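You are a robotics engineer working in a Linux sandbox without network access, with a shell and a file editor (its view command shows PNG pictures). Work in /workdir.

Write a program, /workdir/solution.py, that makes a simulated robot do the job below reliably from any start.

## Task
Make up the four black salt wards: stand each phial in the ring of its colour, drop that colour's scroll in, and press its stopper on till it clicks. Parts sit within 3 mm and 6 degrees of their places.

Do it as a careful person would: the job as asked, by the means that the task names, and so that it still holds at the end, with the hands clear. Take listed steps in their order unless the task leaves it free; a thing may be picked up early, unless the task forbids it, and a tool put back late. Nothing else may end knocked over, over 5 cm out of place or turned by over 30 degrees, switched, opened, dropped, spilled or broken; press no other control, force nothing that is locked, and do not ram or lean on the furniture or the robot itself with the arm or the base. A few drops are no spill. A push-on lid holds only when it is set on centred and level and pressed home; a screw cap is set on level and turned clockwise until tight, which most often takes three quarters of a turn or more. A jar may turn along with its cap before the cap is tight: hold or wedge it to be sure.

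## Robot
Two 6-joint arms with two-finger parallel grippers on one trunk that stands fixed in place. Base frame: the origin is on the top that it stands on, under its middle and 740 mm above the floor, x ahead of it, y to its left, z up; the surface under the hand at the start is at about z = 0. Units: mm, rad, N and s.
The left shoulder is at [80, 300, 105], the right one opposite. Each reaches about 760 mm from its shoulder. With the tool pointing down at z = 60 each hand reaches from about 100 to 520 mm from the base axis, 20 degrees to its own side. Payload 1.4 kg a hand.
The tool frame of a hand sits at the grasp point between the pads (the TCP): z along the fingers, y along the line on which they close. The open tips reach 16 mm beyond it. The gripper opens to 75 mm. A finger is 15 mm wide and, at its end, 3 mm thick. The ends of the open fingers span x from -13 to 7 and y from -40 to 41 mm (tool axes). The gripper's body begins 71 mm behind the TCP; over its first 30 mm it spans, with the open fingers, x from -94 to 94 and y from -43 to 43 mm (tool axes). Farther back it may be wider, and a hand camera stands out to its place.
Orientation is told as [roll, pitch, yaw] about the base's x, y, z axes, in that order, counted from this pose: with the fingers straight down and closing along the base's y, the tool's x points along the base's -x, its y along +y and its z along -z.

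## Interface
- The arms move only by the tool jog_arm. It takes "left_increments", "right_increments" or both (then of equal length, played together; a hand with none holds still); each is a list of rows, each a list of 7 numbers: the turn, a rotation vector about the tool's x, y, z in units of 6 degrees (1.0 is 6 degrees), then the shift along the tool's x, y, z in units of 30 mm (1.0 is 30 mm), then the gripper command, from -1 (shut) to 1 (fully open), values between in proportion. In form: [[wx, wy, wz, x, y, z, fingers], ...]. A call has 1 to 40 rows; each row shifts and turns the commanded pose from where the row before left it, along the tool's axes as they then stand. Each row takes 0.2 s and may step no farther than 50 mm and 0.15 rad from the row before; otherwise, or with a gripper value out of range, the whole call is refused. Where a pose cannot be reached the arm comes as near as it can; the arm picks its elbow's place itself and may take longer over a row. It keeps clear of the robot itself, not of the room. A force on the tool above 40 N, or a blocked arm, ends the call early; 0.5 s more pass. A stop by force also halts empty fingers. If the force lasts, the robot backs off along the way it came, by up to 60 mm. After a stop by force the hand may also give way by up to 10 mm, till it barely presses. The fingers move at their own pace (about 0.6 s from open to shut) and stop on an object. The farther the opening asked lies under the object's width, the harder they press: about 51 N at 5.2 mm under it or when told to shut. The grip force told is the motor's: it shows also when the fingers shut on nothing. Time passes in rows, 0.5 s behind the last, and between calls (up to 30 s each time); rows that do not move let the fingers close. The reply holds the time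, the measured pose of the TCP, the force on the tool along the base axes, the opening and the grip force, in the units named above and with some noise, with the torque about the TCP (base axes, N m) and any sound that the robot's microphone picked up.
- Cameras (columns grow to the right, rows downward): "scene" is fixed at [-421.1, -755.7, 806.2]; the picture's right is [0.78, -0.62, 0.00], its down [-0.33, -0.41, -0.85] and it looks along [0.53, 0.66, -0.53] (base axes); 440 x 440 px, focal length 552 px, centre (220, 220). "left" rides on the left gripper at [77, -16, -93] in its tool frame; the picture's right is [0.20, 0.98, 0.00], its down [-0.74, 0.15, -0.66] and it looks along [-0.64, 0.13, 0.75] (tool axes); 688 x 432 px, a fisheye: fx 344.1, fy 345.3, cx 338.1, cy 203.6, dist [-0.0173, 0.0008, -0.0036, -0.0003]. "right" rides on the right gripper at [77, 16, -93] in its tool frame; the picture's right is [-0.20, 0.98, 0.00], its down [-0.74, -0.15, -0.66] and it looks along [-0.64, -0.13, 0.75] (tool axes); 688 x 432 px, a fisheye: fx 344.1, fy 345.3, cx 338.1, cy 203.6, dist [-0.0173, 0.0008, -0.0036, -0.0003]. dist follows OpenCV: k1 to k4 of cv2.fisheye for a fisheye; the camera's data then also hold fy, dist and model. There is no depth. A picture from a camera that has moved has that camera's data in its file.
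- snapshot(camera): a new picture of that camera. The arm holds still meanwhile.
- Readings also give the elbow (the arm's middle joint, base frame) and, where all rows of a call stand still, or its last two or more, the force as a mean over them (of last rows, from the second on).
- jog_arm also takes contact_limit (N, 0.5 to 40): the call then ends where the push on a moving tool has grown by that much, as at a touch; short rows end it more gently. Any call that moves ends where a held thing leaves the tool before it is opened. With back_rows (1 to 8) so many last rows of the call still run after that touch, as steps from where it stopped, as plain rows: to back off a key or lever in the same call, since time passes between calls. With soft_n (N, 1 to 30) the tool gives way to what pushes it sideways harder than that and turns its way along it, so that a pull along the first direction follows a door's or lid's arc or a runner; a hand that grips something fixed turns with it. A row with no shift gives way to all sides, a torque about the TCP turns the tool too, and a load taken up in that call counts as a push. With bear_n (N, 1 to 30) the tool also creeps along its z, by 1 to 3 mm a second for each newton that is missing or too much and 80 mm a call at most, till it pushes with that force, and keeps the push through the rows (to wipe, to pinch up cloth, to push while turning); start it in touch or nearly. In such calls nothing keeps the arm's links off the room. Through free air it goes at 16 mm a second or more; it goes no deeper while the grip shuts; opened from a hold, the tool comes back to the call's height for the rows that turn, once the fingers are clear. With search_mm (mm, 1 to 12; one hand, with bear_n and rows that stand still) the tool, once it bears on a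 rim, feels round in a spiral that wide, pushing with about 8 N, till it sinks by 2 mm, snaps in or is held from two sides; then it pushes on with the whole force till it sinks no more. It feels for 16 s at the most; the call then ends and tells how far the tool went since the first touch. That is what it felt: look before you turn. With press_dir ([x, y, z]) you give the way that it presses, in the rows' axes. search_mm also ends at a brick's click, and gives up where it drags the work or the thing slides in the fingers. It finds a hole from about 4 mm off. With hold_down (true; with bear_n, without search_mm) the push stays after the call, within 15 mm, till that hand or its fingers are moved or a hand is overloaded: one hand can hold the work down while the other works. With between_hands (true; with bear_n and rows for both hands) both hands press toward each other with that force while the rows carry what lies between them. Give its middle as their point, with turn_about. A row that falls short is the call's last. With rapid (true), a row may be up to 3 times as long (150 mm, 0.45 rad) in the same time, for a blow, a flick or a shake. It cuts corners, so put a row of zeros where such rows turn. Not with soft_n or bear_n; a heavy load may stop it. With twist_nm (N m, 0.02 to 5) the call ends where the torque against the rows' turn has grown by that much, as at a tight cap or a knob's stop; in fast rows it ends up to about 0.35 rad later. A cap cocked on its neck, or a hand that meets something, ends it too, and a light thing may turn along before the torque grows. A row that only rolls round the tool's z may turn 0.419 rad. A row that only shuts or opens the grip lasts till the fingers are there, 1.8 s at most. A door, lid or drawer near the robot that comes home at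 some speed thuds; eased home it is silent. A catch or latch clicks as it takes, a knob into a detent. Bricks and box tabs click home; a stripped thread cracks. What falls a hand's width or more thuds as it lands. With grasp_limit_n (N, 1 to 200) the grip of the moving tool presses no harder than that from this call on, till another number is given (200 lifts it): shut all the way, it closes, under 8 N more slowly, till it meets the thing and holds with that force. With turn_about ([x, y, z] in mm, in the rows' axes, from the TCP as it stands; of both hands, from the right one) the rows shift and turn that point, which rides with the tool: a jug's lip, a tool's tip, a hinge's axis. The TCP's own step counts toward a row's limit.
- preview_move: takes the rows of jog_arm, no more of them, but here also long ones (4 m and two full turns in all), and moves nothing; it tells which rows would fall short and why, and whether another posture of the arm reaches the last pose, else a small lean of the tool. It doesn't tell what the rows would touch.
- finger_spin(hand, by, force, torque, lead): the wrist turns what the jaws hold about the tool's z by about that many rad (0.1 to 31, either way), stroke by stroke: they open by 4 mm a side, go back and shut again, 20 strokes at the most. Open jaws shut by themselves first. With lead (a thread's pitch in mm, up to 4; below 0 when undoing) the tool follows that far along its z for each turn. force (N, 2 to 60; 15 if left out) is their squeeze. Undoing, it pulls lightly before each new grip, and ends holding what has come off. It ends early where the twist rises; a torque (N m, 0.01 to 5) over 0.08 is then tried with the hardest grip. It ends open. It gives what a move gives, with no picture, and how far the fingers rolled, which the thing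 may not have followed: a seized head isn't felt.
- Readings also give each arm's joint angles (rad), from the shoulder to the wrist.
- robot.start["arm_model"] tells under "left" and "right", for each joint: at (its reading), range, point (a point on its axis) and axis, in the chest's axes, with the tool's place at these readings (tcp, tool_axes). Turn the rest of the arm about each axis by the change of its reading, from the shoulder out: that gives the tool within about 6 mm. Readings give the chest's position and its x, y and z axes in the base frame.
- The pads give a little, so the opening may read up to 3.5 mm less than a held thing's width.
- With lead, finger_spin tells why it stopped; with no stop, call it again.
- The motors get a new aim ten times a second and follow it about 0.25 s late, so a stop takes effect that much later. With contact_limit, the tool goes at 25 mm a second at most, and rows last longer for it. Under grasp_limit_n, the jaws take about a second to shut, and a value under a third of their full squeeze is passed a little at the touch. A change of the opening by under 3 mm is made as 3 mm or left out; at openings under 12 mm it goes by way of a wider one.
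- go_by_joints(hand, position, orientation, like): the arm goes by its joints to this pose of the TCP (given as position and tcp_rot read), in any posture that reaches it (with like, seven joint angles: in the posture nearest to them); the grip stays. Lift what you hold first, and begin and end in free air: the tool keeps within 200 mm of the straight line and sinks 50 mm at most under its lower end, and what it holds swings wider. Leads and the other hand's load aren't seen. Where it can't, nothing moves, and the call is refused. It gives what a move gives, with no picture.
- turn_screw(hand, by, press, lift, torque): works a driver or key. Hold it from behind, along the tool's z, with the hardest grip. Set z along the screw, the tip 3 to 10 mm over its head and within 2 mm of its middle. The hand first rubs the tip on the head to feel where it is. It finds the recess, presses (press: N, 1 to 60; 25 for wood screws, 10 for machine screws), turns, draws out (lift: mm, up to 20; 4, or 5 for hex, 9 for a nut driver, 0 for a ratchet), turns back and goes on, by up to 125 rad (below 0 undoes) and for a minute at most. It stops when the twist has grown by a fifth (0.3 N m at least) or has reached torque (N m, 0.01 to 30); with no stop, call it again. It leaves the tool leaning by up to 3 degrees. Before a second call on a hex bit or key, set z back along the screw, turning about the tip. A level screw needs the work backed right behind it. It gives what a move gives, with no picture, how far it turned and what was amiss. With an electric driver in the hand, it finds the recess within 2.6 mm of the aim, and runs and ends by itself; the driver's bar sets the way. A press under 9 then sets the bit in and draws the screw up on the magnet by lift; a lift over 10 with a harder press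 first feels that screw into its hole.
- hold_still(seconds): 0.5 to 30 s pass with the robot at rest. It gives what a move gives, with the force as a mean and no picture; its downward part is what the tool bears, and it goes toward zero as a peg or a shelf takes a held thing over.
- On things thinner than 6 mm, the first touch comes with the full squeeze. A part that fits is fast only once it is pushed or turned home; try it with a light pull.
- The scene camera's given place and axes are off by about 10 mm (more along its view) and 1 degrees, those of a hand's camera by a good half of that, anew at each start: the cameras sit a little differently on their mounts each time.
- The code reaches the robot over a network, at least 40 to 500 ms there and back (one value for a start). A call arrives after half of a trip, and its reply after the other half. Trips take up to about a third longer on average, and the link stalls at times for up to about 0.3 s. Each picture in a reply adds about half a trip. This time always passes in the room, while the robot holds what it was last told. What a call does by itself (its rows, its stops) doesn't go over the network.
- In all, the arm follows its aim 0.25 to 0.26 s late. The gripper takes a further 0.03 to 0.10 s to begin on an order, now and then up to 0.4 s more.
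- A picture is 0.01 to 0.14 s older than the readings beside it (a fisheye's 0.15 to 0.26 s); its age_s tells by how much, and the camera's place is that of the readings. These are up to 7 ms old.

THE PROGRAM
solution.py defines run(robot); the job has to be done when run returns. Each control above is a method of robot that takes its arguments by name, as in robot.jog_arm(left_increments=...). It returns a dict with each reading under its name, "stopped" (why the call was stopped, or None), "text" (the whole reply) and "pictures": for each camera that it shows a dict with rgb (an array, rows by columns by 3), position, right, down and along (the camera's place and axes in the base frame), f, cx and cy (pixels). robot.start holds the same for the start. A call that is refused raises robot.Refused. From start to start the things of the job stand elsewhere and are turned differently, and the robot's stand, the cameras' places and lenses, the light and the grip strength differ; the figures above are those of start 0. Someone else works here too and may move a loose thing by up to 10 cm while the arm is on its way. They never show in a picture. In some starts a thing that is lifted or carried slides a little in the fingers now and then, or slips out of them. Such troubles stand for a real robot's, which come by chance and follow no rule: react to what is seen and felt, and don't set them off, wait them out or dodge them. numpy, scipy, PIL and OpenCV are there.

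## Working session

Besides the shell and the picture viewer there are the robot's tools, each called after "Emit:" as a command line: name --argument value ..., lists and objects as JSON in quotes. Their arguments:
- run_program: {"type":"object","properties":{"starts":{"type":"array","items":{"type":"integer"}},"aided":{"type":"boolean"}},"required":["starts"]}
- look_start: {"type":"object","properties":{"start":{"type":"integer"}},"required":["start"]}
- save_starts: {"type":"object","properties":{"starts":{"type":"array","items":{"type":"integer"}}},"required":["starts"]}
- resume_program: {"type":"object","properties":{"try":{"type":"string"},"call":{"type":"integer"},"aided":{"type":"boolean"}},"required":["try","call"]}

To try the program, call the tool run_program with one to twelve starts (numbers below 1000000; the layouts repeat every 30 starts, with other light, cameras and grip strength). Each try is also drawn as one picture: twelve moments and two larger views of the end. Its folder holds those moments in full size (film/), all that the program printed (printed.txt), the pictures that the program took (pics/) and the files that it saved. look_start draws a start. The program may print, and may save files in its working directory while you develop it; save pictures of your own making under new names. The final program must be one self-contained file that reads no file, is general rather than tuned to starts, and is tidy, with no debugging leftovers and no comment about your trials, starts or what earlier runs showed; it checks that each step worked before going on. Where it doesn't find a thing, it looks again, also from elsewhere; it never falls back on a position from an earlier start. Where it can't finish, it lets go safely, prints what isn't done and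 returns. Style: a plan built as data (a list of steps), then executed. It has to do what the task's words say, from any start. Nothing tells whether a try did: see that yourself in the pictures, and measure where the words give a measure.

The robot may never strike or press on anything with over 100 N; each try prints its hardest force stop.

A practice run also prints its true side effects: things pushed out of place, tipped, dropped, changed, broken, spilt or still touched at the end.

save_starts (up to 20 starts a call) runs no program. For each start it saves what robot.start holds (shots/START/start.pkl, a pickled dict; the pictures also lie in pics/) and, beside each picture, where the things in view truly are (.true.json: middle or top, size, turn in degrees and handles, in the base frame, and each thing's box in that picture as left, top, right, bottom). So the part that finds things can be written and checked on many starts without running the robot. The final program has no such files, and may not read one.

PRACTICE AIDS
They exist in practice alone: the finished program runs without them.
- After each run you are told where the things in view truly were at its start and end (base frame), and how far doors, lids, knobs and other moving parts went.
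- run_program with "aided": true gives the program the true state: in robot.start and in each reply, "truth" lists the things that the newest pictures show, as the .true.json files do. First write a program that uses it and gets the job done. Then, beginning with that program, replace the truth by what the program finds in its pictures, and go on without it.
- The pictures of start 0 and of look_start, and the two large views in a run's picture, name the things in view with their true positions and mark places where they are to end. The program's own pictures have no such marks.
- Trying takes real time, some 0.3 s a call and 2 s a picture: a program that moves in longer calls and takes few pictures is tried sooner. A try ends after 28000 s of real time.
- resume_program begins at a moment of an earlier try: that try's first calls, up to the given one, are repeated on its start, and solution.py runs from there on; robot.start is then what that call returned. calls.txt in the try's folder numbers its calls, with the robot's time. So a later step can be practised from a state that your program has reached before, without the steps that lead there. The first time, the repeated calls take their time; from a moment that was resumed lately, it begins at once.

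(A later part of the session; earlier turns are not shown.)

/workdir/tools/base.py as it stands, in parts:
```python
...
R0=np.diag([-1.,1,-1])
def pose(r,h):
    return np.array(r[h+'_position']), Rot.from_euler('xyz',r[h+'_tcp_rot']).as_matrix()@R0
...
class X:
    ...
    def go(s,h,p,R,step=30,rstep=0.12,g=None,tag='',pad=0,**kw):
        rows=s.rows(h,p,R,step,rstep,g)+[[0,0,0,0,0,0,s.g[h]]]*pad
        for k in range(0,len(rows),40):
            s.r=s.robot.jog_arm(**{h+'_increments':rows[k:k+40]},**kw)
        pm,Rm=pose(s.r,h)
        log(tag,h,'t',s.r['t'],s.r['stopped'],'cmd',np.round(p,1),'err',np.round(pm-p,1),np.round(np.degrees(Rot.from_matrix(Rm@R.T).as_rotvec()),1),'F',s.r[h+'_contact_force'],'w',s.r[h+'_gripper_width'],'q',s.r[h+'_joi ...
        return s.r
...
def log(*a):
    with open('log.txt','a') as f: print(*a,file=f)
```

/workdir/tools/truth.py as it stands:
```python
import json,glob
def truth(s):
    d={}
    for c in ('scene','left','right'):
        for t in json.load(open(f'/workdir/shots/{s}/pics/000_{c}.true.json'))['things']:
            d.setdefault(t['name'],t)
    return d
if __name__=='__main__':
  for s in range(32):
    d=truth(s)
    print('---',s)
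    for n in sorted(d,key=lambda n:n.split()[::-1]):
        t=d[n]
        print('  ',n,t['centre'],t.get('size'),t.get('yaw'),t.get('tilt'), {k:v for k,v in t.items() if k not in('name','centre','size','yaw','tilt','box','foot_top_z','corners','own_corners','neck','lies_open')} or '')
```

View /workdir/v/a.png

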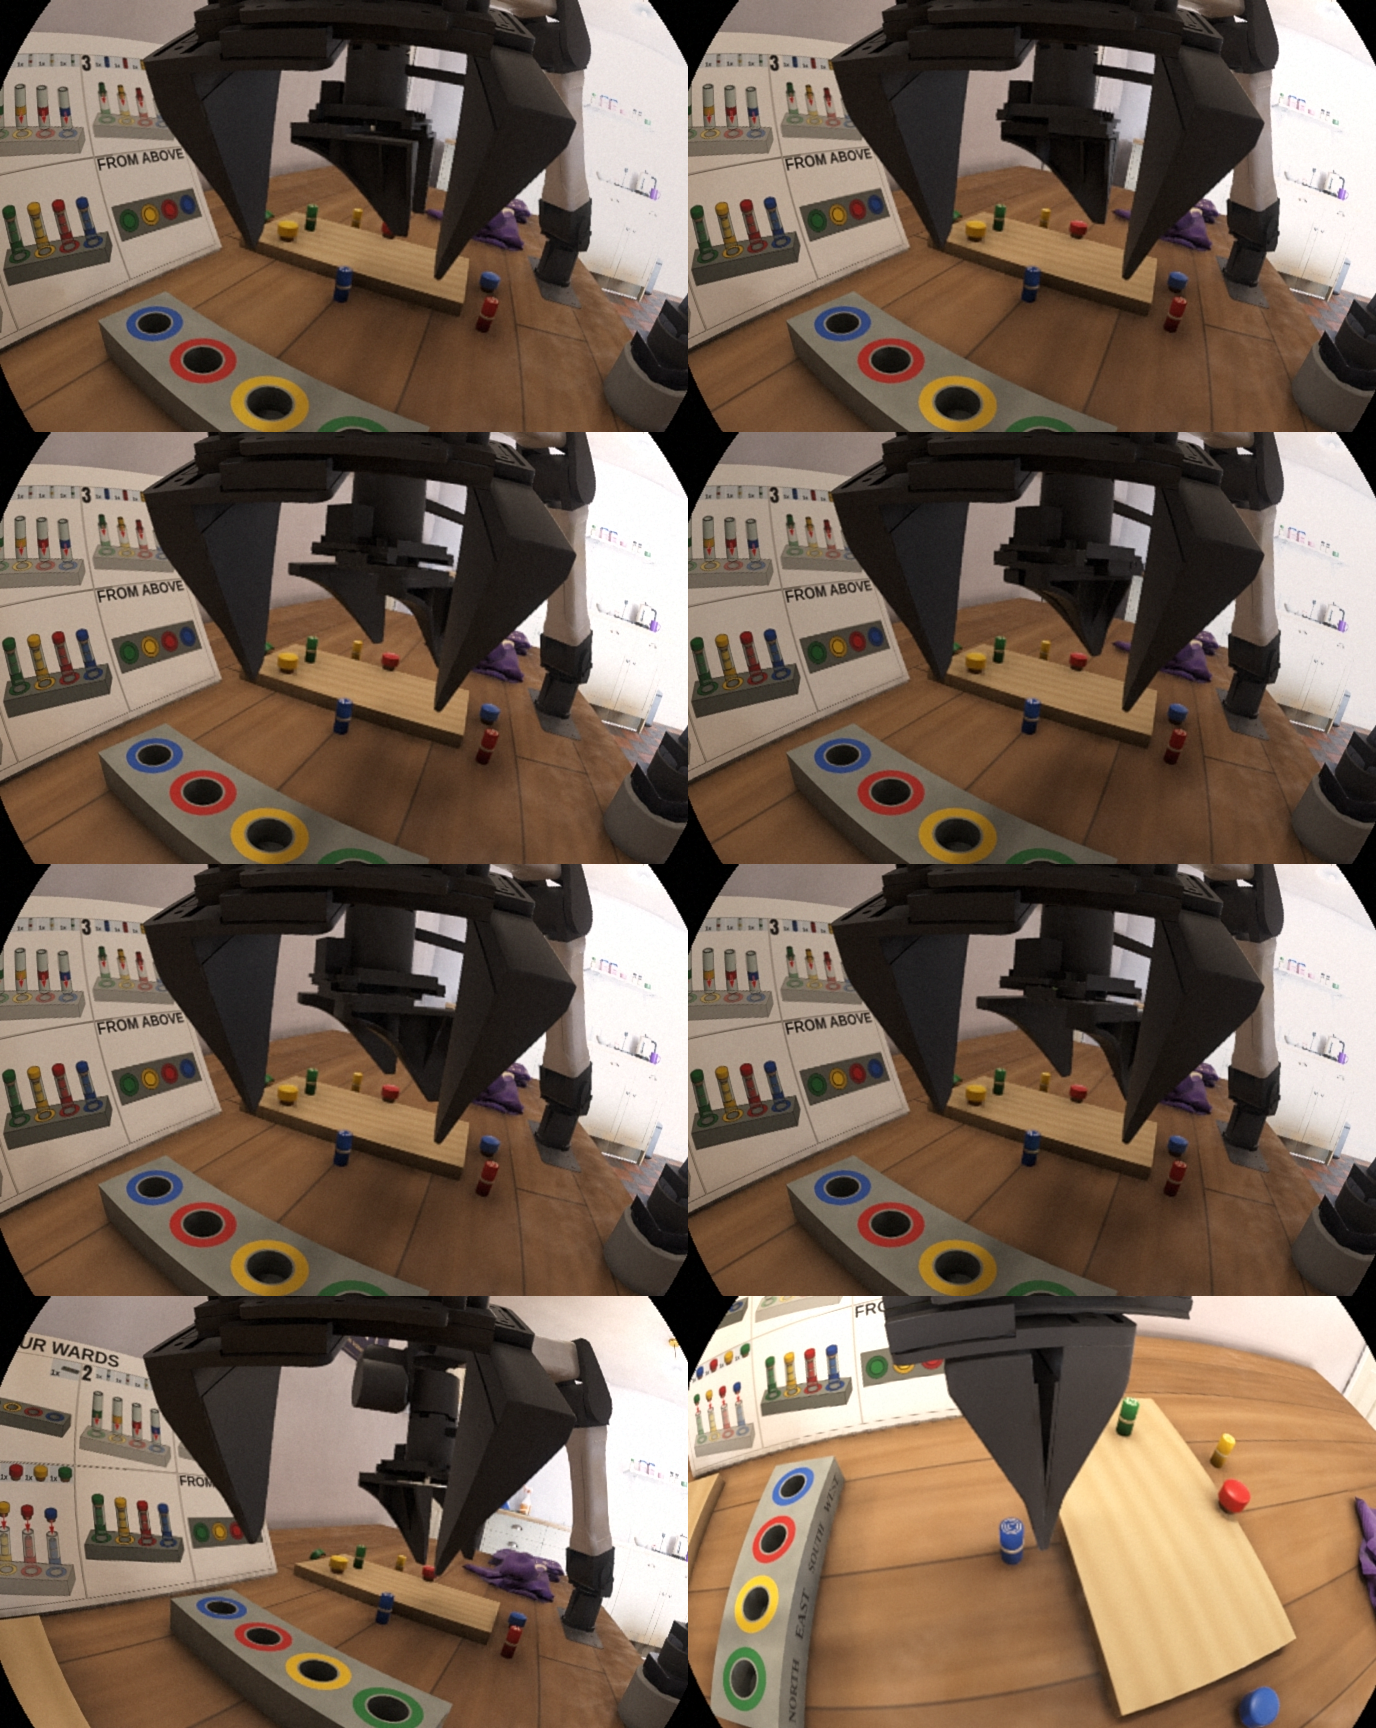

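```bash
cd /workdir && cat > tools/cam.py <<'E'
import numpy as np
def cam_pose(c): return np.array(c['position']),np.stack([c['right'],c['down'],c['along']],1)
def proj(c,X):
    X=np.asarray(X,float); r=np.hypot(X[...,0],X[...,1])+1e-12; th=np.arctan2(r,X[...,2]); k=c['dist']; t2=th*th
    s=th*(1+t2*(k[0]+t2*(k[1]+t2*(k[2]+t2*k[3]))))/r
    return np.stack([c['f']*s*X[...,0]+c['cx'],c['fy']*s*X[...,1]+c['cy']],-1)
def ray(c,u):
    u=np.asarray(u,float); x=(u[...,0]-c['cx'])/c['f']; y=(u[...,1]-c['cy'])/c['fy']; d=np.hypot(x,y)+1e-12; th=d.copy(); k=c['dist']
    for _ in range(8):
        t2=th*th; th=d/(1+t2*(k[0]+t2*(k[1]+t2*(k[2]+t2*k[3]))))
    return np.stack([np.sin(th)*x/d,np.sin(th)*y/d,np.cos(th)],-1)
E
cat > tools/t2.py <<'E'
import sys; sys.path.insert(0,'tools')
from base import *
from cam import *
import cv2
L=pickle.load(open('runs/006_start0/log.pkl','rb'))
out=[]
for k,plane in ((5,'x'),(10,'y'),(15,'y'),(24,'y'),(23,'x'),(0,'x')):
    e=L[k]; c=e['reply']['pictures']['left']; t,Rc=cam_pose(c); p,R=pose(e['state'],'right')
    S=3.; a,z=np.meshgrid(np.arange(-100,100,1/S),np.arange(-200,40,1/S))
    X=np.stack([a,0*a+(37 if k==0 else 0),z] if plane=='x' else [0*a,a,z],-1)@R.T+p
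    u=proj(c,(X-t)@Rc).astype(np.float32)
    im=cv2.remap(c['rgb'],u[...,0],u[...,1],cv2.INTER_CUBIC)
    im=(255*(im/255.)**0.6).astype(np.uint8)
    for v in range(-100,100,20): cv2.line(im,(int((v+100)*S),0),(int((v+100)*S),im.shape[0]),(255,0,0) if v==0 else (0,200,255),1)
    for v in range(-200,40,20): cv2.line(im,(0,int((v+200)*S)),(im.shape[1],int((v+200)*S)),(255,0,0) if v==0 else (0,200,255),1)
    out.append(im)
cv2.imwrite('v/a.png',np.vstack([np.hstack(out[:3]),np.hstack(out[3:])])[...,::-1])
E
python3 tools/t2.py
```

```text
(no output)
```

View /workdir/v/a.png

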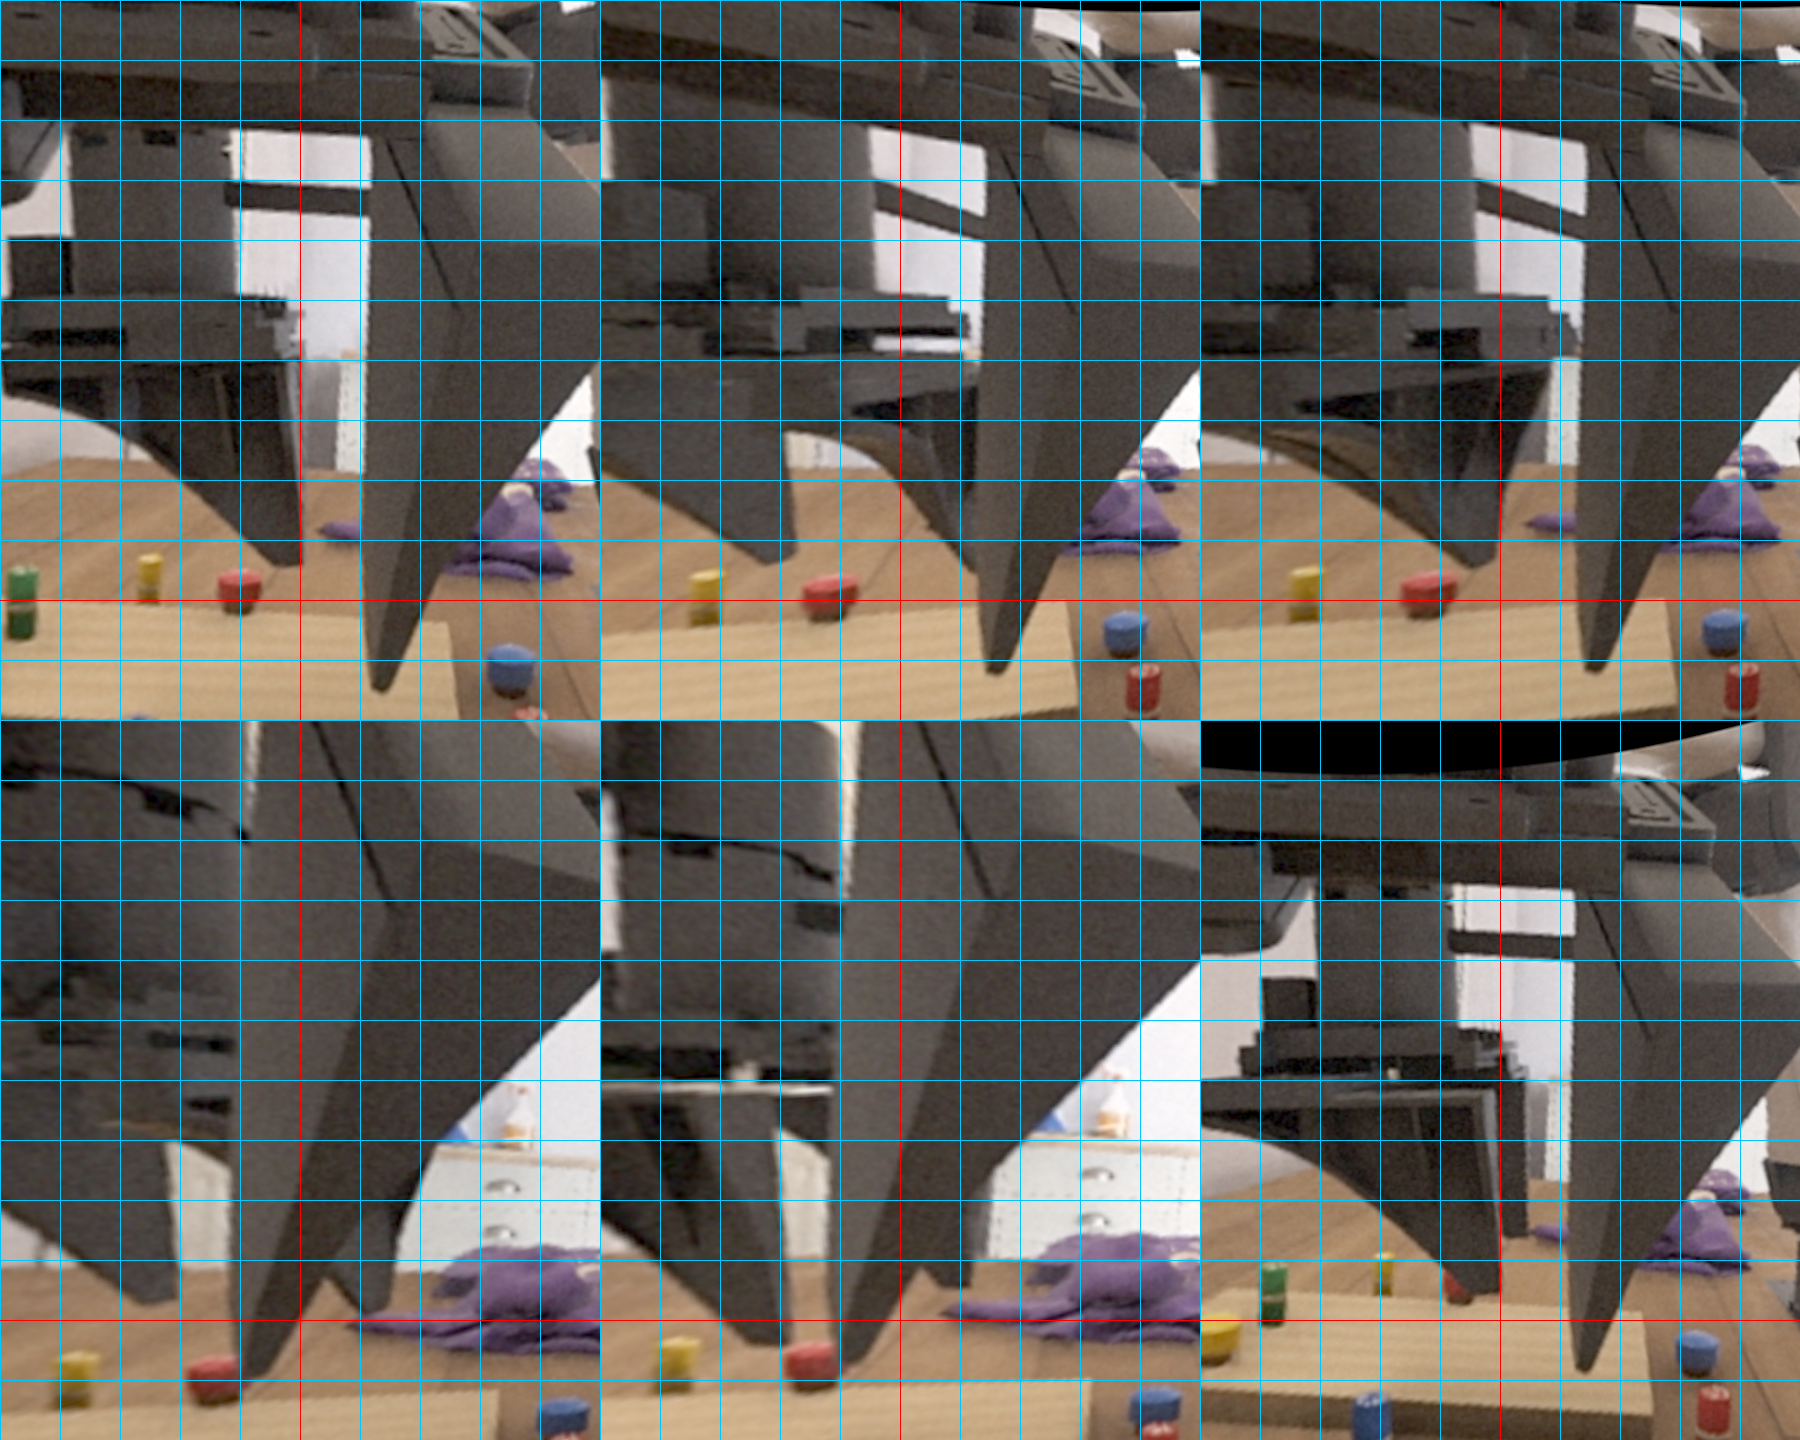

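```bash
cd /workdir
cat > tools/kin.py <<'E'
import numpy as np
from scipy.spatial.transform import Rotation as Rot
J=[0,1,3,4,5,6]
def rotm(w):
    t=np.linalg.norm(w)
    K=np.array([[0,-w[2],w[1]],[w[2],0,-w[0]],[-w[1],w[0],0]])
    return np.eye(3)+K if t<1e-9 else np.eye(3)+np.sin(t)/t*K+(1-np.cos(t))/t/t*K@K
class Kin:
    def __init__(s,m,chest=(0,0,105.)):
        s.at=np.array(m['at'])[J]; s.P=np.array(m['point'])[J]+chest; s.A=np.array(m['axis'])[J]; s.A/=np.linalg.norm(s.A,axis=1)[:,None]
        s.tcp=np.array(m['tcp'])+chest; s.R=Rot.from_matrix(np.array(m['tool_axes']).T).as_matrix(); s.range=np.array(m['range'])[J]
    def fk(s,q,full=False):
        R=np.eye(3); t=np.zeros(3); P=[];A=[]
        for i in range(6):
            P.append(R@s.P[i]+t); A.append(R@s.A[i])
            Ri=rotm(s.A[i]*(q[i]-s.at[i])); t=t+R@(s.P[i]-Ri@s.P[i]); R=R@Ri
        if full: return R@s.tcp+t,R@s.R,np.array(P),np.array(A)
        return R@s.tcp+t,R@s.R
E
cat > tools/t3.py <<'E'
import sys; sys.path.insert(0,'tools')
from base import *
from cam import *
from kin import *
import cv2
from truth import truth
st=pickle.load(open('shots/0/start.pkl','rb'))
L=pickle.load(open('runs/005_start0/log.pkl','rb'))
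np.set_printoptions(precision=2,suppress=True,linewidth=200)
for e in L[::3]:
    h=e['cam']; k=Kin(st['arm_model'][h]); p,R=pose(e['state'],h); q=np.array(e['state'][h+'_joint angles'])[J]
    p2,R2=k.fk(q); print(h,p2-p,np.degrees(Rot.from_matrix(R2@R.T).as_rotvec()))
T=truth(0)
out=[]
for k in (3,6,10,14,24,29):
    e=L[k]; h=e['cam']; c=e['reply']['pictures'][h]; t,Rc=cam_pose(c); im=c['rgb'].copy()
    ph=np.linspace(0,2*np.pi,40)
    def circ(C,r):
        u=proj(c,(np.array(C)+r*np.stack([np.cos(ph),np.sin(ph),0*ph],1)-t)@Rc); cv2.polylines(im,[np.int32(u*16)],False,(255,0,255),1,cv2.LINE_AA,4)
    H=T['soapstone holder']; a=np.radians(H['yaw'])
    for d in(-78,-26,26,78): circ(np.array(H['centre'])+[d*np.cos(a),d*np.sin(a),16],21)
    for n,o in T.items():
        if n.split()[1] in('phial','scroll','stopper'): circ([*o['centre'][:2],o['foot_top_z'][1]],o['size'][0]/2)
    out.append(im)
cv2.imwrite('v/a.png',np.vstack([np.hstack(out[i:i+2]) for i in(0,2,4)])[...,::-1])
E
python3 tools/t3.py
```

```text
right [-0.07 -0.23 -0.28] [-0.02  0.03 -0.06]
left [-0.08 -0.1  -0.5 ] [ 0.02  0.05 -0.1 ]
left [ 0.01 -0.09 -0.2 ] [-0.    0.   -0.01]
left [-0.28 -0.2  -0.01] [-0.07  0.    0.04]
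left [ 0.29  0.24 -0.28] [0.04 0.   0.01]
left [-0.26 -0.22 -0.3 ] [-0.02 -0.01 -0.11]
left [ 0.09  0.05 -0.17] [0.04 0.03 0.04]
right [ 0.12 -0.02 -0.25] [-0.04 -0.04 -0.  ]
right [ 0.01 -0.01 -0.12] [-0.04 -0.06 -0.06]
right [0.33 0.05 0.11] [ 0.03  0.06 -0.11]
right [-0.32  0.21  0.28] [0.03 0.05 0.05]
```

View /workdir/v/a.png

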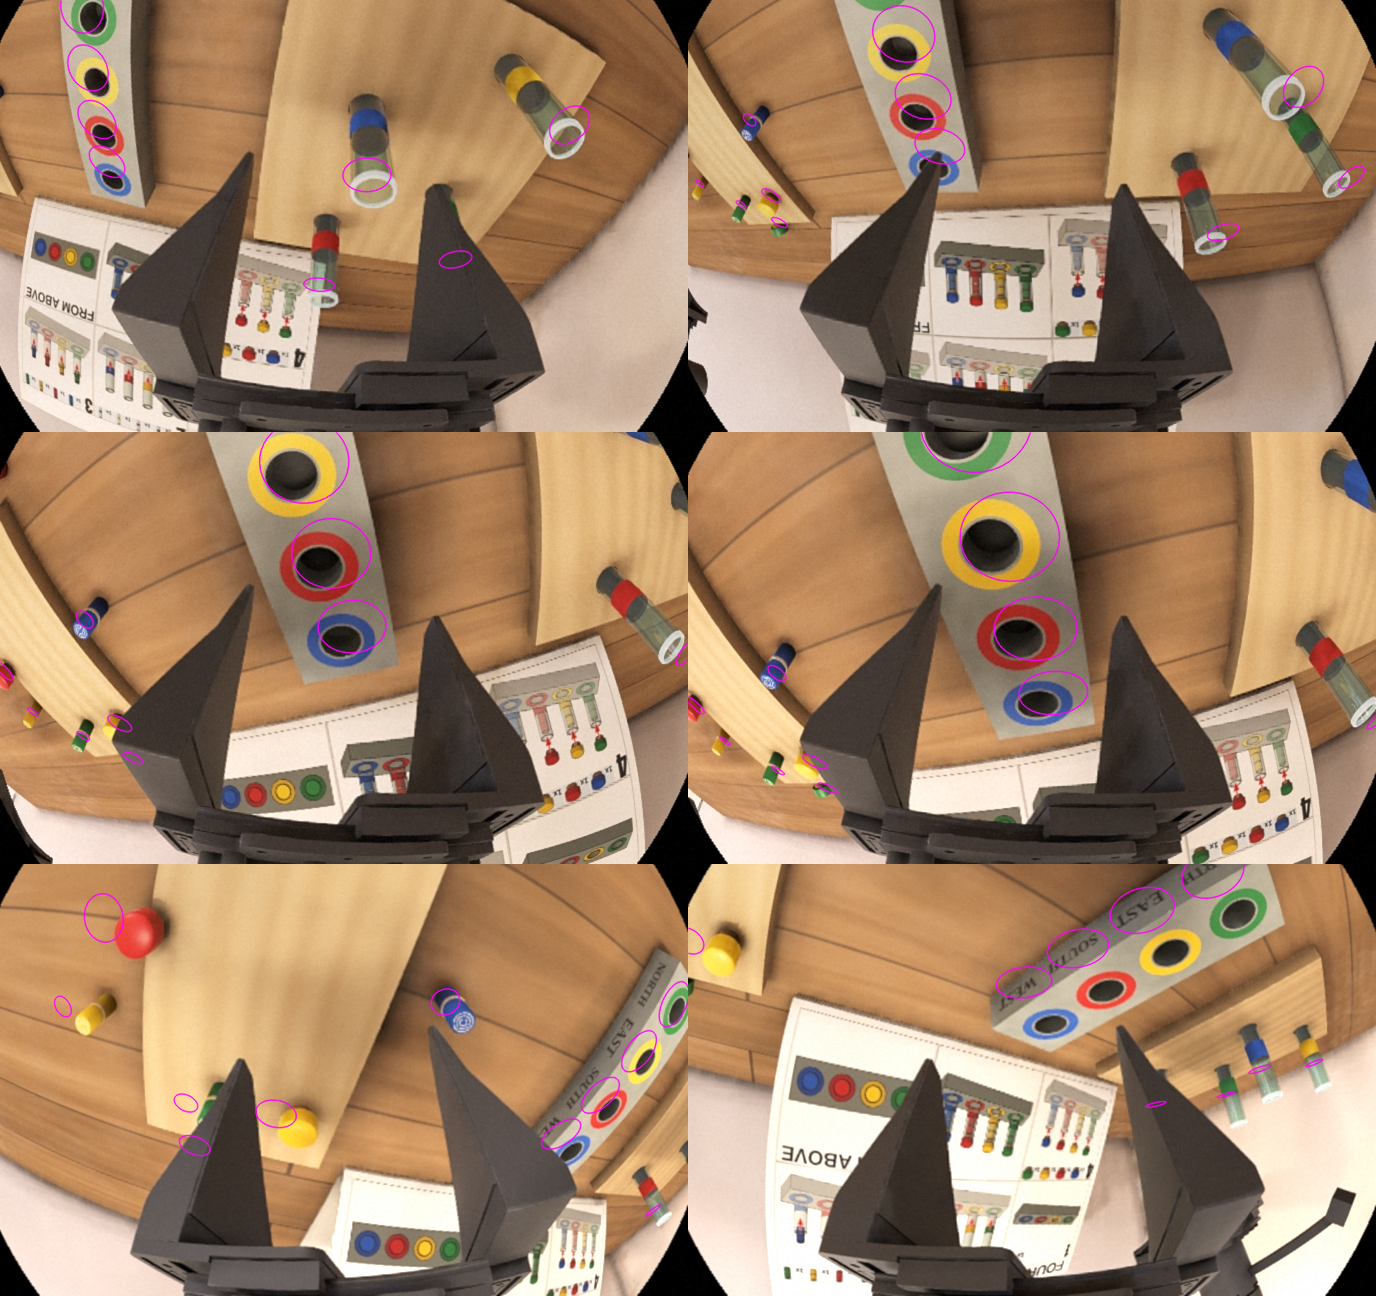

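```bash
cd /workdir && cat > tools/t4.py <<'E'
import sys; sys.path.insert(0,'tools')
import numpy as np, cv2, json
# log-chroma histograms, raw and relative to the picture's wood
H=np.zeros((2,500,500))
meds=[]
for s in range(40):
  for c in('left','right'):
    im=cv2.imread(f'shots/{s}/pics/000_{c}.png')[...,::-1].astype(np.float32)
    im=cv2.GaussianBlur(im,(0,0),0.8)+6
    ok=im.max(2)>70
    a=np.log(im[...,0]/im[...,1]); b=np.log(im[...,1]/im[...,2])
    w=ok&(a>0.2)&(a<0.6)&(b>0.2)&(b<0.8)
    ma,mb=np.median(a[w]),np.median(b[w]); meds.append((ma,mb))
    g=np.hypot(cv2.Sobel(a,-1,1,0),cv2.Sobel(a,-1,0,1))+np.hypot(cv2.Sobel(b,-1,1,0),cv2.Sobel(b,-1,0,1))
    ok&=g<0.6
    for k,(aa,bb) in enumerate(((a,b),(a-ma+.33,b-mb+.45))):
        H[k]+=np.histogram2d(bb[ok],aa[ok],500,[[-1.3,2.2],[-1.5,2.0]])[0]
print(np.mean(meds,0),np.std(meds,0),np.min(meds,0),np.max(meds,0))
out=[]
for k in range(2):
    v=np.log1p(H[k]); v=cv2.applyColorMap(np.uint8(np.clip(v/7,0,1)*255),cv2.COLORMAP_INFERNO); v=cv2.resize(v,(875,875),interpolation=cv2.INTER_NEAREST)
    for t in np.arange(-1,2.1,.5):
        cv2.line(v,(int((t+1.5)*250),0),(int((t+1.5)*250),875),(90,90,90)); cv2.line(v,(0,int((t+1.3)*250)),(875,int((t+1.3)*250)),(90,90,90))
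        cv2.putText(v,f'a{t}',(int((t+1.5)*250),12),0,.45,(255,255,255)); cv2.putText(v,f'b{t}',(0,int((t+1.3)*250)),0,.45,(255,255,255))
    out.append(v)
cv2.imwrite('v/a.png',np.hstack(out))
E
python3 tools/t4.py
```

```text
[0.27685633 0.40252915] [0.03280623 0.03542715] [0.21707036 0.30108422] [0.36549857 0.47959048]
```

View /workdir/v/a.png

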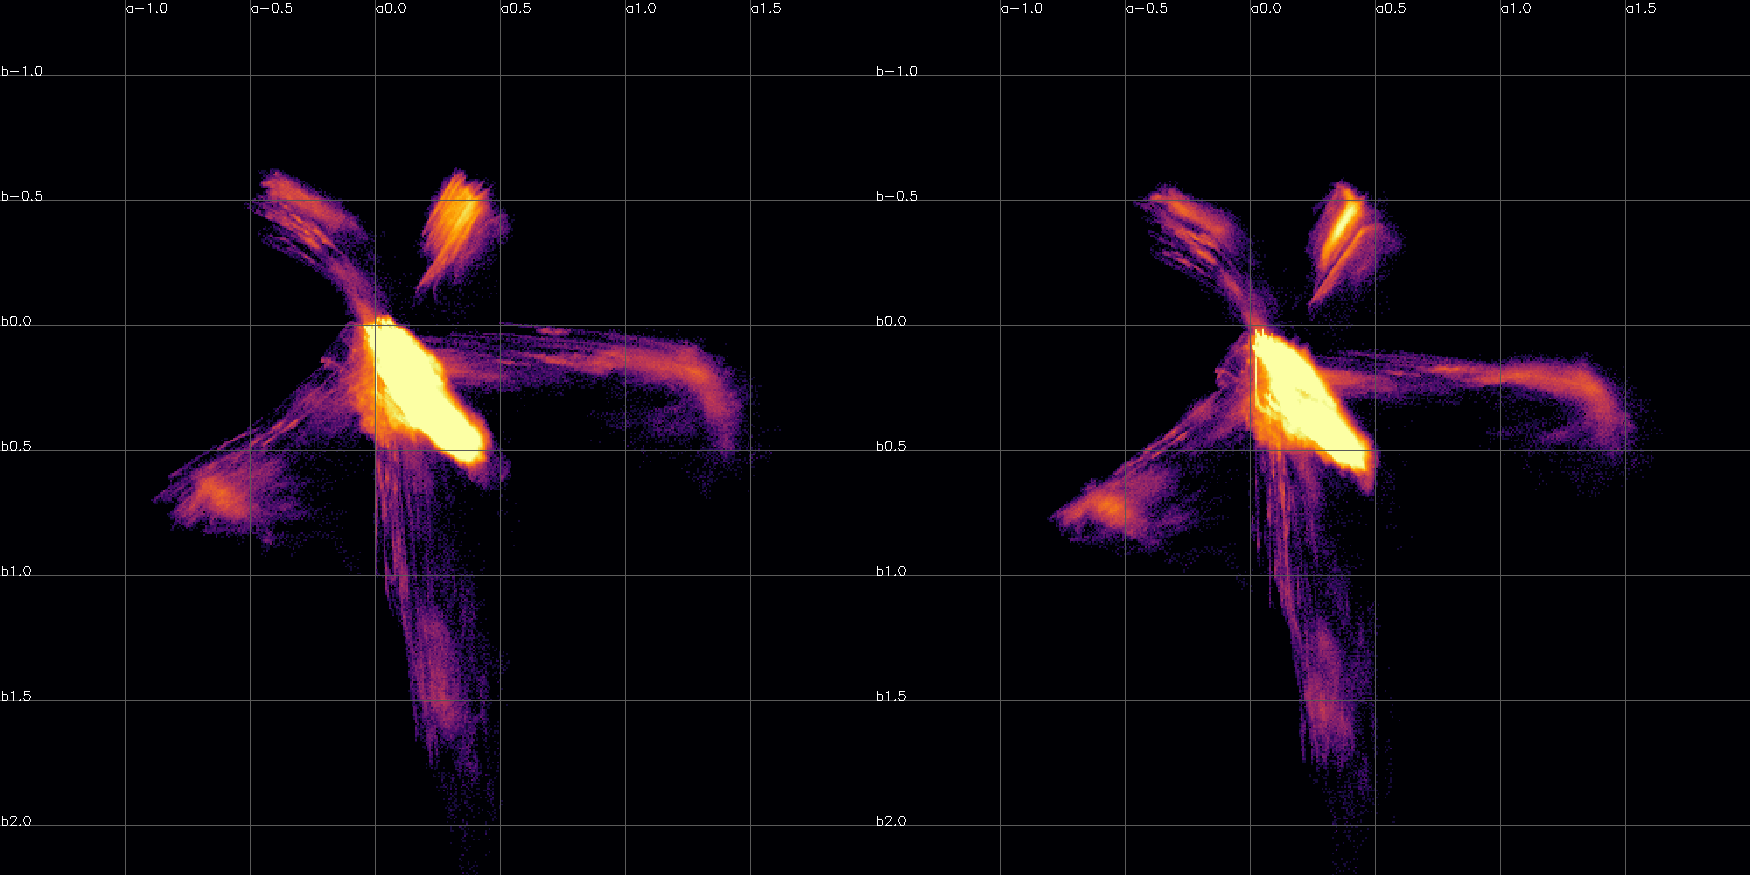

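```bash
cd /workdir && cat > tools/vis.py <<'E'
import numpy as np, cv2
from cam import proj, ray
from kin import rotm
COLOURS=('red','green','blue','yellow')
def paint(rgb,c):
    v=np.log(np.maximum(rgb,0)+6); a=v[...,0]-v[...,1]; b=v[...,1]-v[...,2]
    if c=='red': return np.minimum(a-0.7*b-0.3,3*(b+0.12))
    if c=='green': return np.minimum(-a-0.15,b+0.0)
    if c=='blue': return np.minimum(-b-0.8*a-0.2,2*(-b-0.05))
    if c=='yellow': return np.minimum(b-0.5*a-0.52,3*(0.65-a),).clip(None,None)-3*np.maximum(-a-0.05,0)
    if c=='white': return v[...,2]-4.8
    if c=='dark': return 4.3-v.max(-1)
def basis(a):
    e=np.cross(a,[1,0,0] if abs(a[0])<.8 else [0,1,0]); e/=np.linalg.norm(e); return e,np.cross(a,e)
def circle(p,a,r,h,n=48):
    e,f=basis(a); ph=np.linspace(0,2*np.pi,n,endpoint=False); out=np.cos(ph)[:,None]*e+np.sin(ph)[:,None]*f
    return p+h*a+r*out,out
def measure(img,u,n,c,span):
    s=np.arange(-span-3,span+3.01,0.5); P=(u[:,None]+s[None,:,None]*n[:,None]).astype(np.float32)
    prof=cv2.remap(img,P[...,0],P[...,1],cv2.INTER_LINEAR)
    ok=(P[...,0].min(1)>1)&(P[...,0].max(1)<img.shape[1]-2)&(P[...,1].min(1)>1)&(P[...,1].max(1)<img.shape[0]-2)
    w=paint(prof,c); ins=(w[:,2:-10]+w[:,4:-8])/2; out=(w[:,8:-4]+w[:,10:-2])/2
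    sc=np.clip(ins,-.5,.35)-np.clip(out,-.15,.8)+0.2*(ins-out)
    sc=sc*np.exp(-0.3*(s[6:-6]/span)**2)
    k=sc.argmax(1); i=np.arange(len(u)); good=ok&(sc[i,k]>0.15)&(ins[i,k]>-0.1)
    idx=k[:,None]+np.arange(13); seg=prof[i[:,None],idx]
    ci=seg[:,1:3].mean(1); co=seg[:,10:12].mean(1); d=ci-co
    m=np.clip(((seg-co[:,None])*d[:,None]).sum(2)/((d*d).sum(1)+1e-6)[:,None],0,1)
    off=s[k+6]+(m[:,2:11].sum(1)-4.5)*0.5
    good&=(co.max(1)>75)|(c=='dark')
    return off,good
E
cat > tools/t5.py <<'E'
import sys; sys.path.insert(0,'tools')
from base import *
from cam import *
from kin import *
from vis import *
from truth import truth
from scipy.optimize import least_squares
np.set_printoptions(precision=2,suppress=True,linewidth=200)
run,start=sys.argv[1],int(sys.argv[2])
L=pickle.load(open(f'runs/{run}/log.pkl','rb'))
T=truth(start%30)
for e in L:
    for o in e['reply'].get('truth',[]): T.setdefault(o['name'],o)
Z=np.array([0,0,1.])
D=dict(ring_o=21,ring_i=13.4,pitch=52,band_r=11.7,band0=30,band1=46,rim_r=12.5,rim0=96.5,rim_i=10,top=100,sc_r=8,sc_h=36,cap_r=13.5,cap0=10,cap1=21,cap_t=10,cap2=23)
try: D.update(pickle.load(open('v/D.pkl','rb')))
except: pass
H=T['soapstone holder']; order=sys.argv[3].split(',')
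things=[('ring',c,i-1.5) for i,c in enumerate(order)]
things+=[(n.split()[1],n.split()[0],n) for n,o in T.items() if n.split()[1] in('phial','scroll','stopper') and not o['tilt']]
W0={n:np.array(T[n]['centre'][:2]) for k,c,n in things if k!='ring'}; W0['H']=np.array([*H['centre'][:2],H['yaw']*2.]) 
def place(th,W,D):
    k,c,n=th
    if k=='ring': h=W['H']; a=np.radians(h[2]/2); return np.array([h[0]+n*D['pitch']*np.cos(a),h[1]+n*D['pitch']*np.sin(a),32])
    return np.array([*W[n],T[n]['foot_top_z'][0]])
def hull(P,t,prof):
    # silhouette: list of (rkey,hkey1,hkey2,frac,dir)
    pts=[];tags=[]
    for r,h in prof:
        X,o=circle(P,Z,D[r],D[h] if h else 0); pts.append(X); tags+=[(r,h,v) for v in o]
    X=np.vstack(pts); v=(X.mean(0)-t); v/=np.linalg.norm(v); e,f=basis(v); Y=X-t; uv=np.stack([Y@e,Y@f],1)/(Y@v)[:,None]
    I=cv2.convexHull(np.float32(uv*1000),returnPoints=False)[:,0]; out=[]
    for i,j in zip(I,np.roll(I,-1)):
        m=max(1,int(np.linalg.norm(uv[i]-uv[j])*np.linalg.norm(Y[i])/1.5))
        for k in range(m): out.append((tags[i],tags[j],(k+.5)/m))
    return out
def pt(P,s,D):
    (r,h,v),(r2,h2,v2),f=s
    return P+(1-f)*(D[r]*v+Z*(D[h] if h else 0))+f*(D[r2]*v2+Z*(D[h2] if h2 else 0))
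def feats(th,P,t):
    k,c,n=th
    def arc(r,h,near):
        X,o=circle(P,Z,D[r],D[h] if h else 0); v=(t-X)[:,:2]; v/=np.linalg.norm(v,axis=1)[:,None]
        return [((r,h,o[i]),(r,h,o[(i+1)%48]),.5) for i in range(48) if not near or (o[i,:2]@v[i])>0.35]
    if k=='ring': return [(arc('ring_o',None,0),c,'out'),(arc('ring_i',None,0),c,'in')]
    if k=='scroll': return [(hull(P,t,[('sc_r',None),('sc_r','sc_h')]),c,'out')]
    if k=='stopper': return [(hull(P,t,[('cap_r','cap0'),('cap_r','cap1'),('cap_t','cap2')]),c,'out')]
    return [([s for s in hull(P,t,[('band_r','band0'),('band_r','band1')]) if s[0][1]=='band0' or s[1][1]=='band0'],c,'out'),(arc('band_r','band1',1),c,'in'),
            (hull(P,t,[('rim_r','rim0'),('rim_r','top')]),'white','out'),(arc('rim_i','top',1),'white','in')]
obs=[];poses=[];views=[]
for e in L:
    if e['cam']=='scene': continue
    c=e['reply']['pictures'][e['cam']]; t0,R0_=cam_pose(c); R0_=Rot.from_matrix(R0_).as_matrix(); img=c['rgb'].astype(np.float32); sm=cv2.GaussianBlur(img,(0,0),1)
    blobs={}
    for col in COLOURS:
        m=cv2.morphologyEx(np.uint8(paint(sm,col)>0),cv2.MORPH_CLOSE,np.ones((5,5))); n,lab,stt,cen=cv2.connectedComponentsWithStats(m)
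        blobs[col]=[(cen[i],stt[i,4]) for i in range(1,n) if stt[i,4]>40]
    C=np.array([place(th,W0,D)+Z*{'ring':0,'phial':38,'scroll':18,'stopper':17}[th[0]] for th in things])
    def pr(x,X): return proj(c,(X-t0-x[:3])@(rotm(x[3:]/200)@R0_))
    u=pr(np.zeros(6),C); cand=[(i,b[0]) for i,th in enumerate(things) for b in blobs[th[1]] if np.linalg.norm(b[0]-u[i])<75]
    best=None
    for i,b in cand:
        x=np.zeros(6); S=[(i,b)]
        for tol in(25,14,8):
            x=least_squares(lambda x:np.r_[(pr(x,C[[i for i,_ in S]])-[b for _,b in S]).ravel()/3,x/12],x).x
            u=pr(x,C); S=[(i,b) for i,b in cand if np.linalg.norm(u[i]-b)<tol] or S
        if best is None or len(S)>len(best[1]): best=(x,S)
    if best is None or len(best[1])<3: print('skip',len(poses)); continue
    x,S=best; vis=set(i for i,_ in S)
    for span in(6,4,2.5,2):
        O=[]; im=cv2.resize(c['rgb'],None,fx=2,fy=2)
        for i in vis:
            th=things[i]; P=place(th,W0,D)
            if np.linalg.norm(P-t0)>380: continue
            for ss,col,side in feats(th,P,t0+x[:3]):
                X=np.array([pt(P,s,D) for s in ss]); X2=np.array([pt(P,(s[0],s[1],s[2]+.01),D) for s in ss])
                u=pr(x,X); d=pr(x,X2)-u; n=np.stack([d[:,1],-d[:,0]],1); n/=np.linalg.norm(n,axis=1)[:,None]
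                cen=pr(x,np.array([P[0],P[1],X[:,2].mean()+(3 if ss[0][0][0]=='band_r' and side=='out' else 0)])); n*=np.sign(((u-cen)*n).sum(1))[:,None]*(1 if side=='out' else -1)
                off,g=measure(img,u,n,col,span)
                if g.mean()<0.5: continue
                O+=[(th,ss[j],u[j]+off[j]*n[j],n[j]) for j in np.flatnonzero(g)]
        X=np.array([pt(place(th,W0,D),s,D) for th,s,_,_ in O]); U=np.array([o[2] for o in O]); N=np.array([o[3] for o in O])
        r=least_squares(lambda x:np.r_[((pr(x,X)-U)*N).sum(1),x/20],x,loss='soft_l1',f_scale=.5); x=r.x
    for p_ in pr(x,X): cv2.circle(im,np.int32((p_*2+.5)*16),8,(255,0,255),-1,cv2.LINE_AA,4)
    views.append(im); poses.append((e,c,t0,R0_,x)); obs.append(O)
# joint adjustment
keys=[k for k in D if k not in('top',)]; names=list(W0)
def unpack(z):
    Dn=dict(D); Dn.update(zip(keys,z[:len(keys)])); W={}; k=len(keys)
    for n in names: W[n]=z[k:k+len(W0[n])]; k+=len(W0[n])
    return Dn,W,z[k:].reshape(-1,6)
z0=np.r_[[D[k] for k in keys],np.concatenate([W0[n] for n in names]),np.concatenate([p[4] for p in poses])]
KI={k:i for i,k in enumerate(list(D)+[None])}
pre=[]
for O in obs:
    pre.append((np.array([things.index(o[0]) for o in O]),*[np.array([KI[o[1][a][b]] for o in O]) for a in(0,1) for b in(0,1)],*[np.array([o[1][a][2] for o in O]) for a in(0,1)],np.array([o[1][2] for o in O])[:,None],np.array([o[2] for o in O]),np.array([o[3] for o in O])))
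nd=len(keys); nw=sum(len(W0[n]) for n in names)
def res(z,split=False):
    Dn,W,xs=unpack(z); P=np.array([place(th,W,Dn) for th in things]); dv=np.r_[[Dn[k] for k in D],0]; out=[]
    for (ti,r1,h1,r2,h2,v1,v2,f,U,N),(e,c,t0,R0_,_),x in zip(pre,poses,xs):
        X=P[ti]+(1-f)*(dv[r1,None]*v1+dv[h1,None]*Z)+f*(dv[r2,None]*v2+dv[h2,None]*Z)
        out.append(((proj(c,(X-t0-x[:3])@(rotm(x[3:]/200)@R0_))-U)*N).sum(1))
    if split: return out
    r=np.concatenate(out); r=np.sign(r)*np.sqrt(.25*np.log1p((r/.5)**2))
    return np.r_[r,(z-z0)[:nd]/2,(z-z0)[nd:nd+nw]/.4,xs.ravel()/20]
import scipy.sparse as sp
rowsn=[len(o) for o in obs]; Sp=sp.vstack([sp.hstack([np.ones((sum(rowsn),nd+nw)),sp.block_diag([np.ones((n,6)) for n in rowsn])]),sp.eye(len(z0))])
from scipy.optimize._numdiff import approx_derivative,group_columns
g=group_columns(Sp); z=z0.copy()
for it in range(12):
    Jm=approx_derivative(res,z,sparsity=(Sp,g),method='2-point',abs_step=1e-3); Hs=(Jm.T@Jm).toarray(); z=z-np.linalg.solve(Hs,Jm.T@res(z))*.9
Dn,W,xs=unpack(z); print({k:round(float(v),2) for k,v in Dn.items()}); print({n:W[n]-W0[n] for n in names})
if len(sys.argv)>4: pickle.dump(Dn,open('v/D.pkl','wb'))
cov=np.linalg.inv(Hs)*.25; out=[]
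for i,((e,c,t0,R0_,_),x,r) in enumerate(zip(poses,xs,res(z,True))):
    sl=slice(nd+nw+6*i,nd+nw+6*i+6); sd=np.sqrt(np.diag(cov)[sl])
    out.append(dict(hand=e['cam'],q=np.array(e['state'][e['cam']+'_joint angles'])[J],t=t0+x[:3],R=rotm(x[3:]/200)@R0_,t0=t0,R0=R0_,cov=cov[sl,sl],F=e['state'][e['cam']+'_contact_force']))
    print(i,e['cam'],len(r),'mad %.2f'%np.median(abs(r)),x[:3],np.degrees(x[3:]/200),'sd %.2f'%sd.max())
pickle.dump(out,open(f'v/poses_{run}.pkl','wb'))
cv2.imwrite('v/a.png',np.vstack([views[2],views[-7]])[...,::-1])
E
python3 tools/t5.py 005_start0 0 green,yellow,red,blue save >/dev/null; time python3 tools/t5.py 005_start0 0 green,yellow,red,blue save
```

```text
skip 22
{'ring_o': 21.82, 'ring_i': 14.4, 'pitch': 53.91, 'band_r': 12.54, 'band0': 33.61, 'band1': 53.95, 'rim_r': 12.72, 'rim0': 95.96, 'rim_i': 10.3, 'top': 100.0, 'sc_r': 7.54, 'sc_h': 34.38, 'cap_r': 13.19, 'cap0': 7.91, 'cap1': 20.07, 'cap_t': 11.75, 'cap2': 20.78}
{'green phial': array([-0.03, -0.01]), 'green scroll': array([ 0.1 , -0.04]), 'yellow phial': array([-0.07,  0.28]), 'yellow scroll': array([0.04, 0.16]), 'red phial': array([ 0. , -0.2]), 'red scroll': array([0.07, 0.22]), 'blue phial': array([0.09, 0.04]), 'blue scroll': array([ 0.1 , -0.26]), 'yellow stopper': array([-0.1 , -0.22]), 'red stopper': array([ 0.21, -0.01]), 'blue stopper': array([0.02, 0.09]), 'H': array([-0.22,  0.24, -0.22])}
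0 right 267 mad 0.16 [4.28 0.91 6.8 ] [ 1.87  5.74 -0.71] sd 0.35
1 left 340 mad 0.11 [-3.26 -4.4   3.89] [0.21 3.81 0.51] sd 0.28
2 left 668 mad 0.13 [-2.8  -5.7   4.82] [0.29 3.69 0.39] sd 0.18
3 left 564 mad 0.14 [-1.82 -7.03  6.88] [-0.16  3.69  0.37] sd 0.21
4 left 383 mad 0.10 [ -1.1  -10.84   5.73] [-1.15  3.62  0.36] sd 0.17
5 left 125 mad 0.13 [ -2.88 -10.88   2.57] [-1.14  3.7   0.69] sd 0.55
6 left 559 mad 0.12 [-3.1   1.14  5.36] [1.58 3.39 0.7 ] sd 0.18
7 left 596 mad 0.17 [-1.2   5.66  4.68] [2.78 2.71 0.62] sd 0.20
8 left 454 mad 0.16 [ 0.19 -0.74  1.51] [2.73 2.81 0.41] sd 0.22
9 left 453 mad 0.15 [ 0.23 10.43  4.72] [3.15 2.65 0.7 ] sd 0.23
10 left 462 mad 0.14 [0.94 1.75 8.2 ] [2.57 2.59 0.29] sd 0.26
11 left 356 mad 0.15 [0.55 1.08 8.06] [2.42 2.7  0.25] sd 0.26
12 left 365 mad 0.18 [-2.67  3.16  2.82] [2.42 3.31 0.45] sd 0.23
13 left 221 mad 0.27 [-3.92  4.51 -4.15] [2.14 3.49 0.37] sd 0.34
14 left 533 mad 0.15 [2.06 3.38 8.43] [2.66 2.55 0.61] sd 0.16
15 left 326 mad 0.16 [ 4.62 -3.91  1.78] [2.73 2.75 0.26] sd 0.23
16 left 248 mad 0.17 [ 4.68 10.25  8.  ] [3.2  2.72 0.58] sd 0.62
17 left 533 mad 0.16 [-2.32  4.21  4.5 ] [2.69 2.9  0.35] sd 0.19
18 left 357 mad 0.11 [-3.66 -4.7   4.34] [0.31 3.8  0.33] sd 0.29
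19 right 262 mad 0.19 [ 1.91 -2.11  4.68] [ 0.89  6.13 -0.75] sd 0.31
20 right 233 mad 0.19 [ 2.49 -6.2   4.8 ] [ 0.27  6.28 -0.55] sd 0.41
21 right 182 mad 0.21 [ 3.09 -6.66  4.84] [-0.13  6.47 -0.71] sd 0.73
22 right 430 mad 0.23 [ 5.4  -9.95  7.85] [-0.64  5.7  -0.77] sd 0.26
23 right 499 mad 0.20 [  7.07 -11.41   8.35] [-1.46  5.69 -0.77] sd 0.18
24 right 295 mad 0.21 [  7.75 -11.96   8.84] [-2.27  5.38 -0.86] sd 0.25
25 right 309 mad 0.19 [  9.34 -17.73   3.99] [-3.24  4.82 -0.89] sd 0.31
26 right 196 mad 0.18 [ 9.01 -2.34  6.66] [-0.07  6.03 -0.39] sd 0.52
27 right 343 mad 0.18 [  4.92 -15.62   4.58] [-2.48  5.54 -0.53] sd 0.24
28 right 413 mad 0.20 [  6.19 -19.27  -1.85] [-3.75  4.45 -0.27] sd 0.29
29 right 230 mad 0.14 [  9.64 -21.38  -8.55] [-4.38  4.03  0.2 ] sd 0.36
30 right 489 mad 0.19 [  4.51 -17.34   0.11] [-3.13  5.08  0.07] sd 0.20
31 right 260 mad 0.19 [ 1.66 -1.73  3.87] [ 0.87  6.08 -0.4 ] sd 0.31
real	0m8.654s
user	0m8.815s
sys	0m0.306s
```

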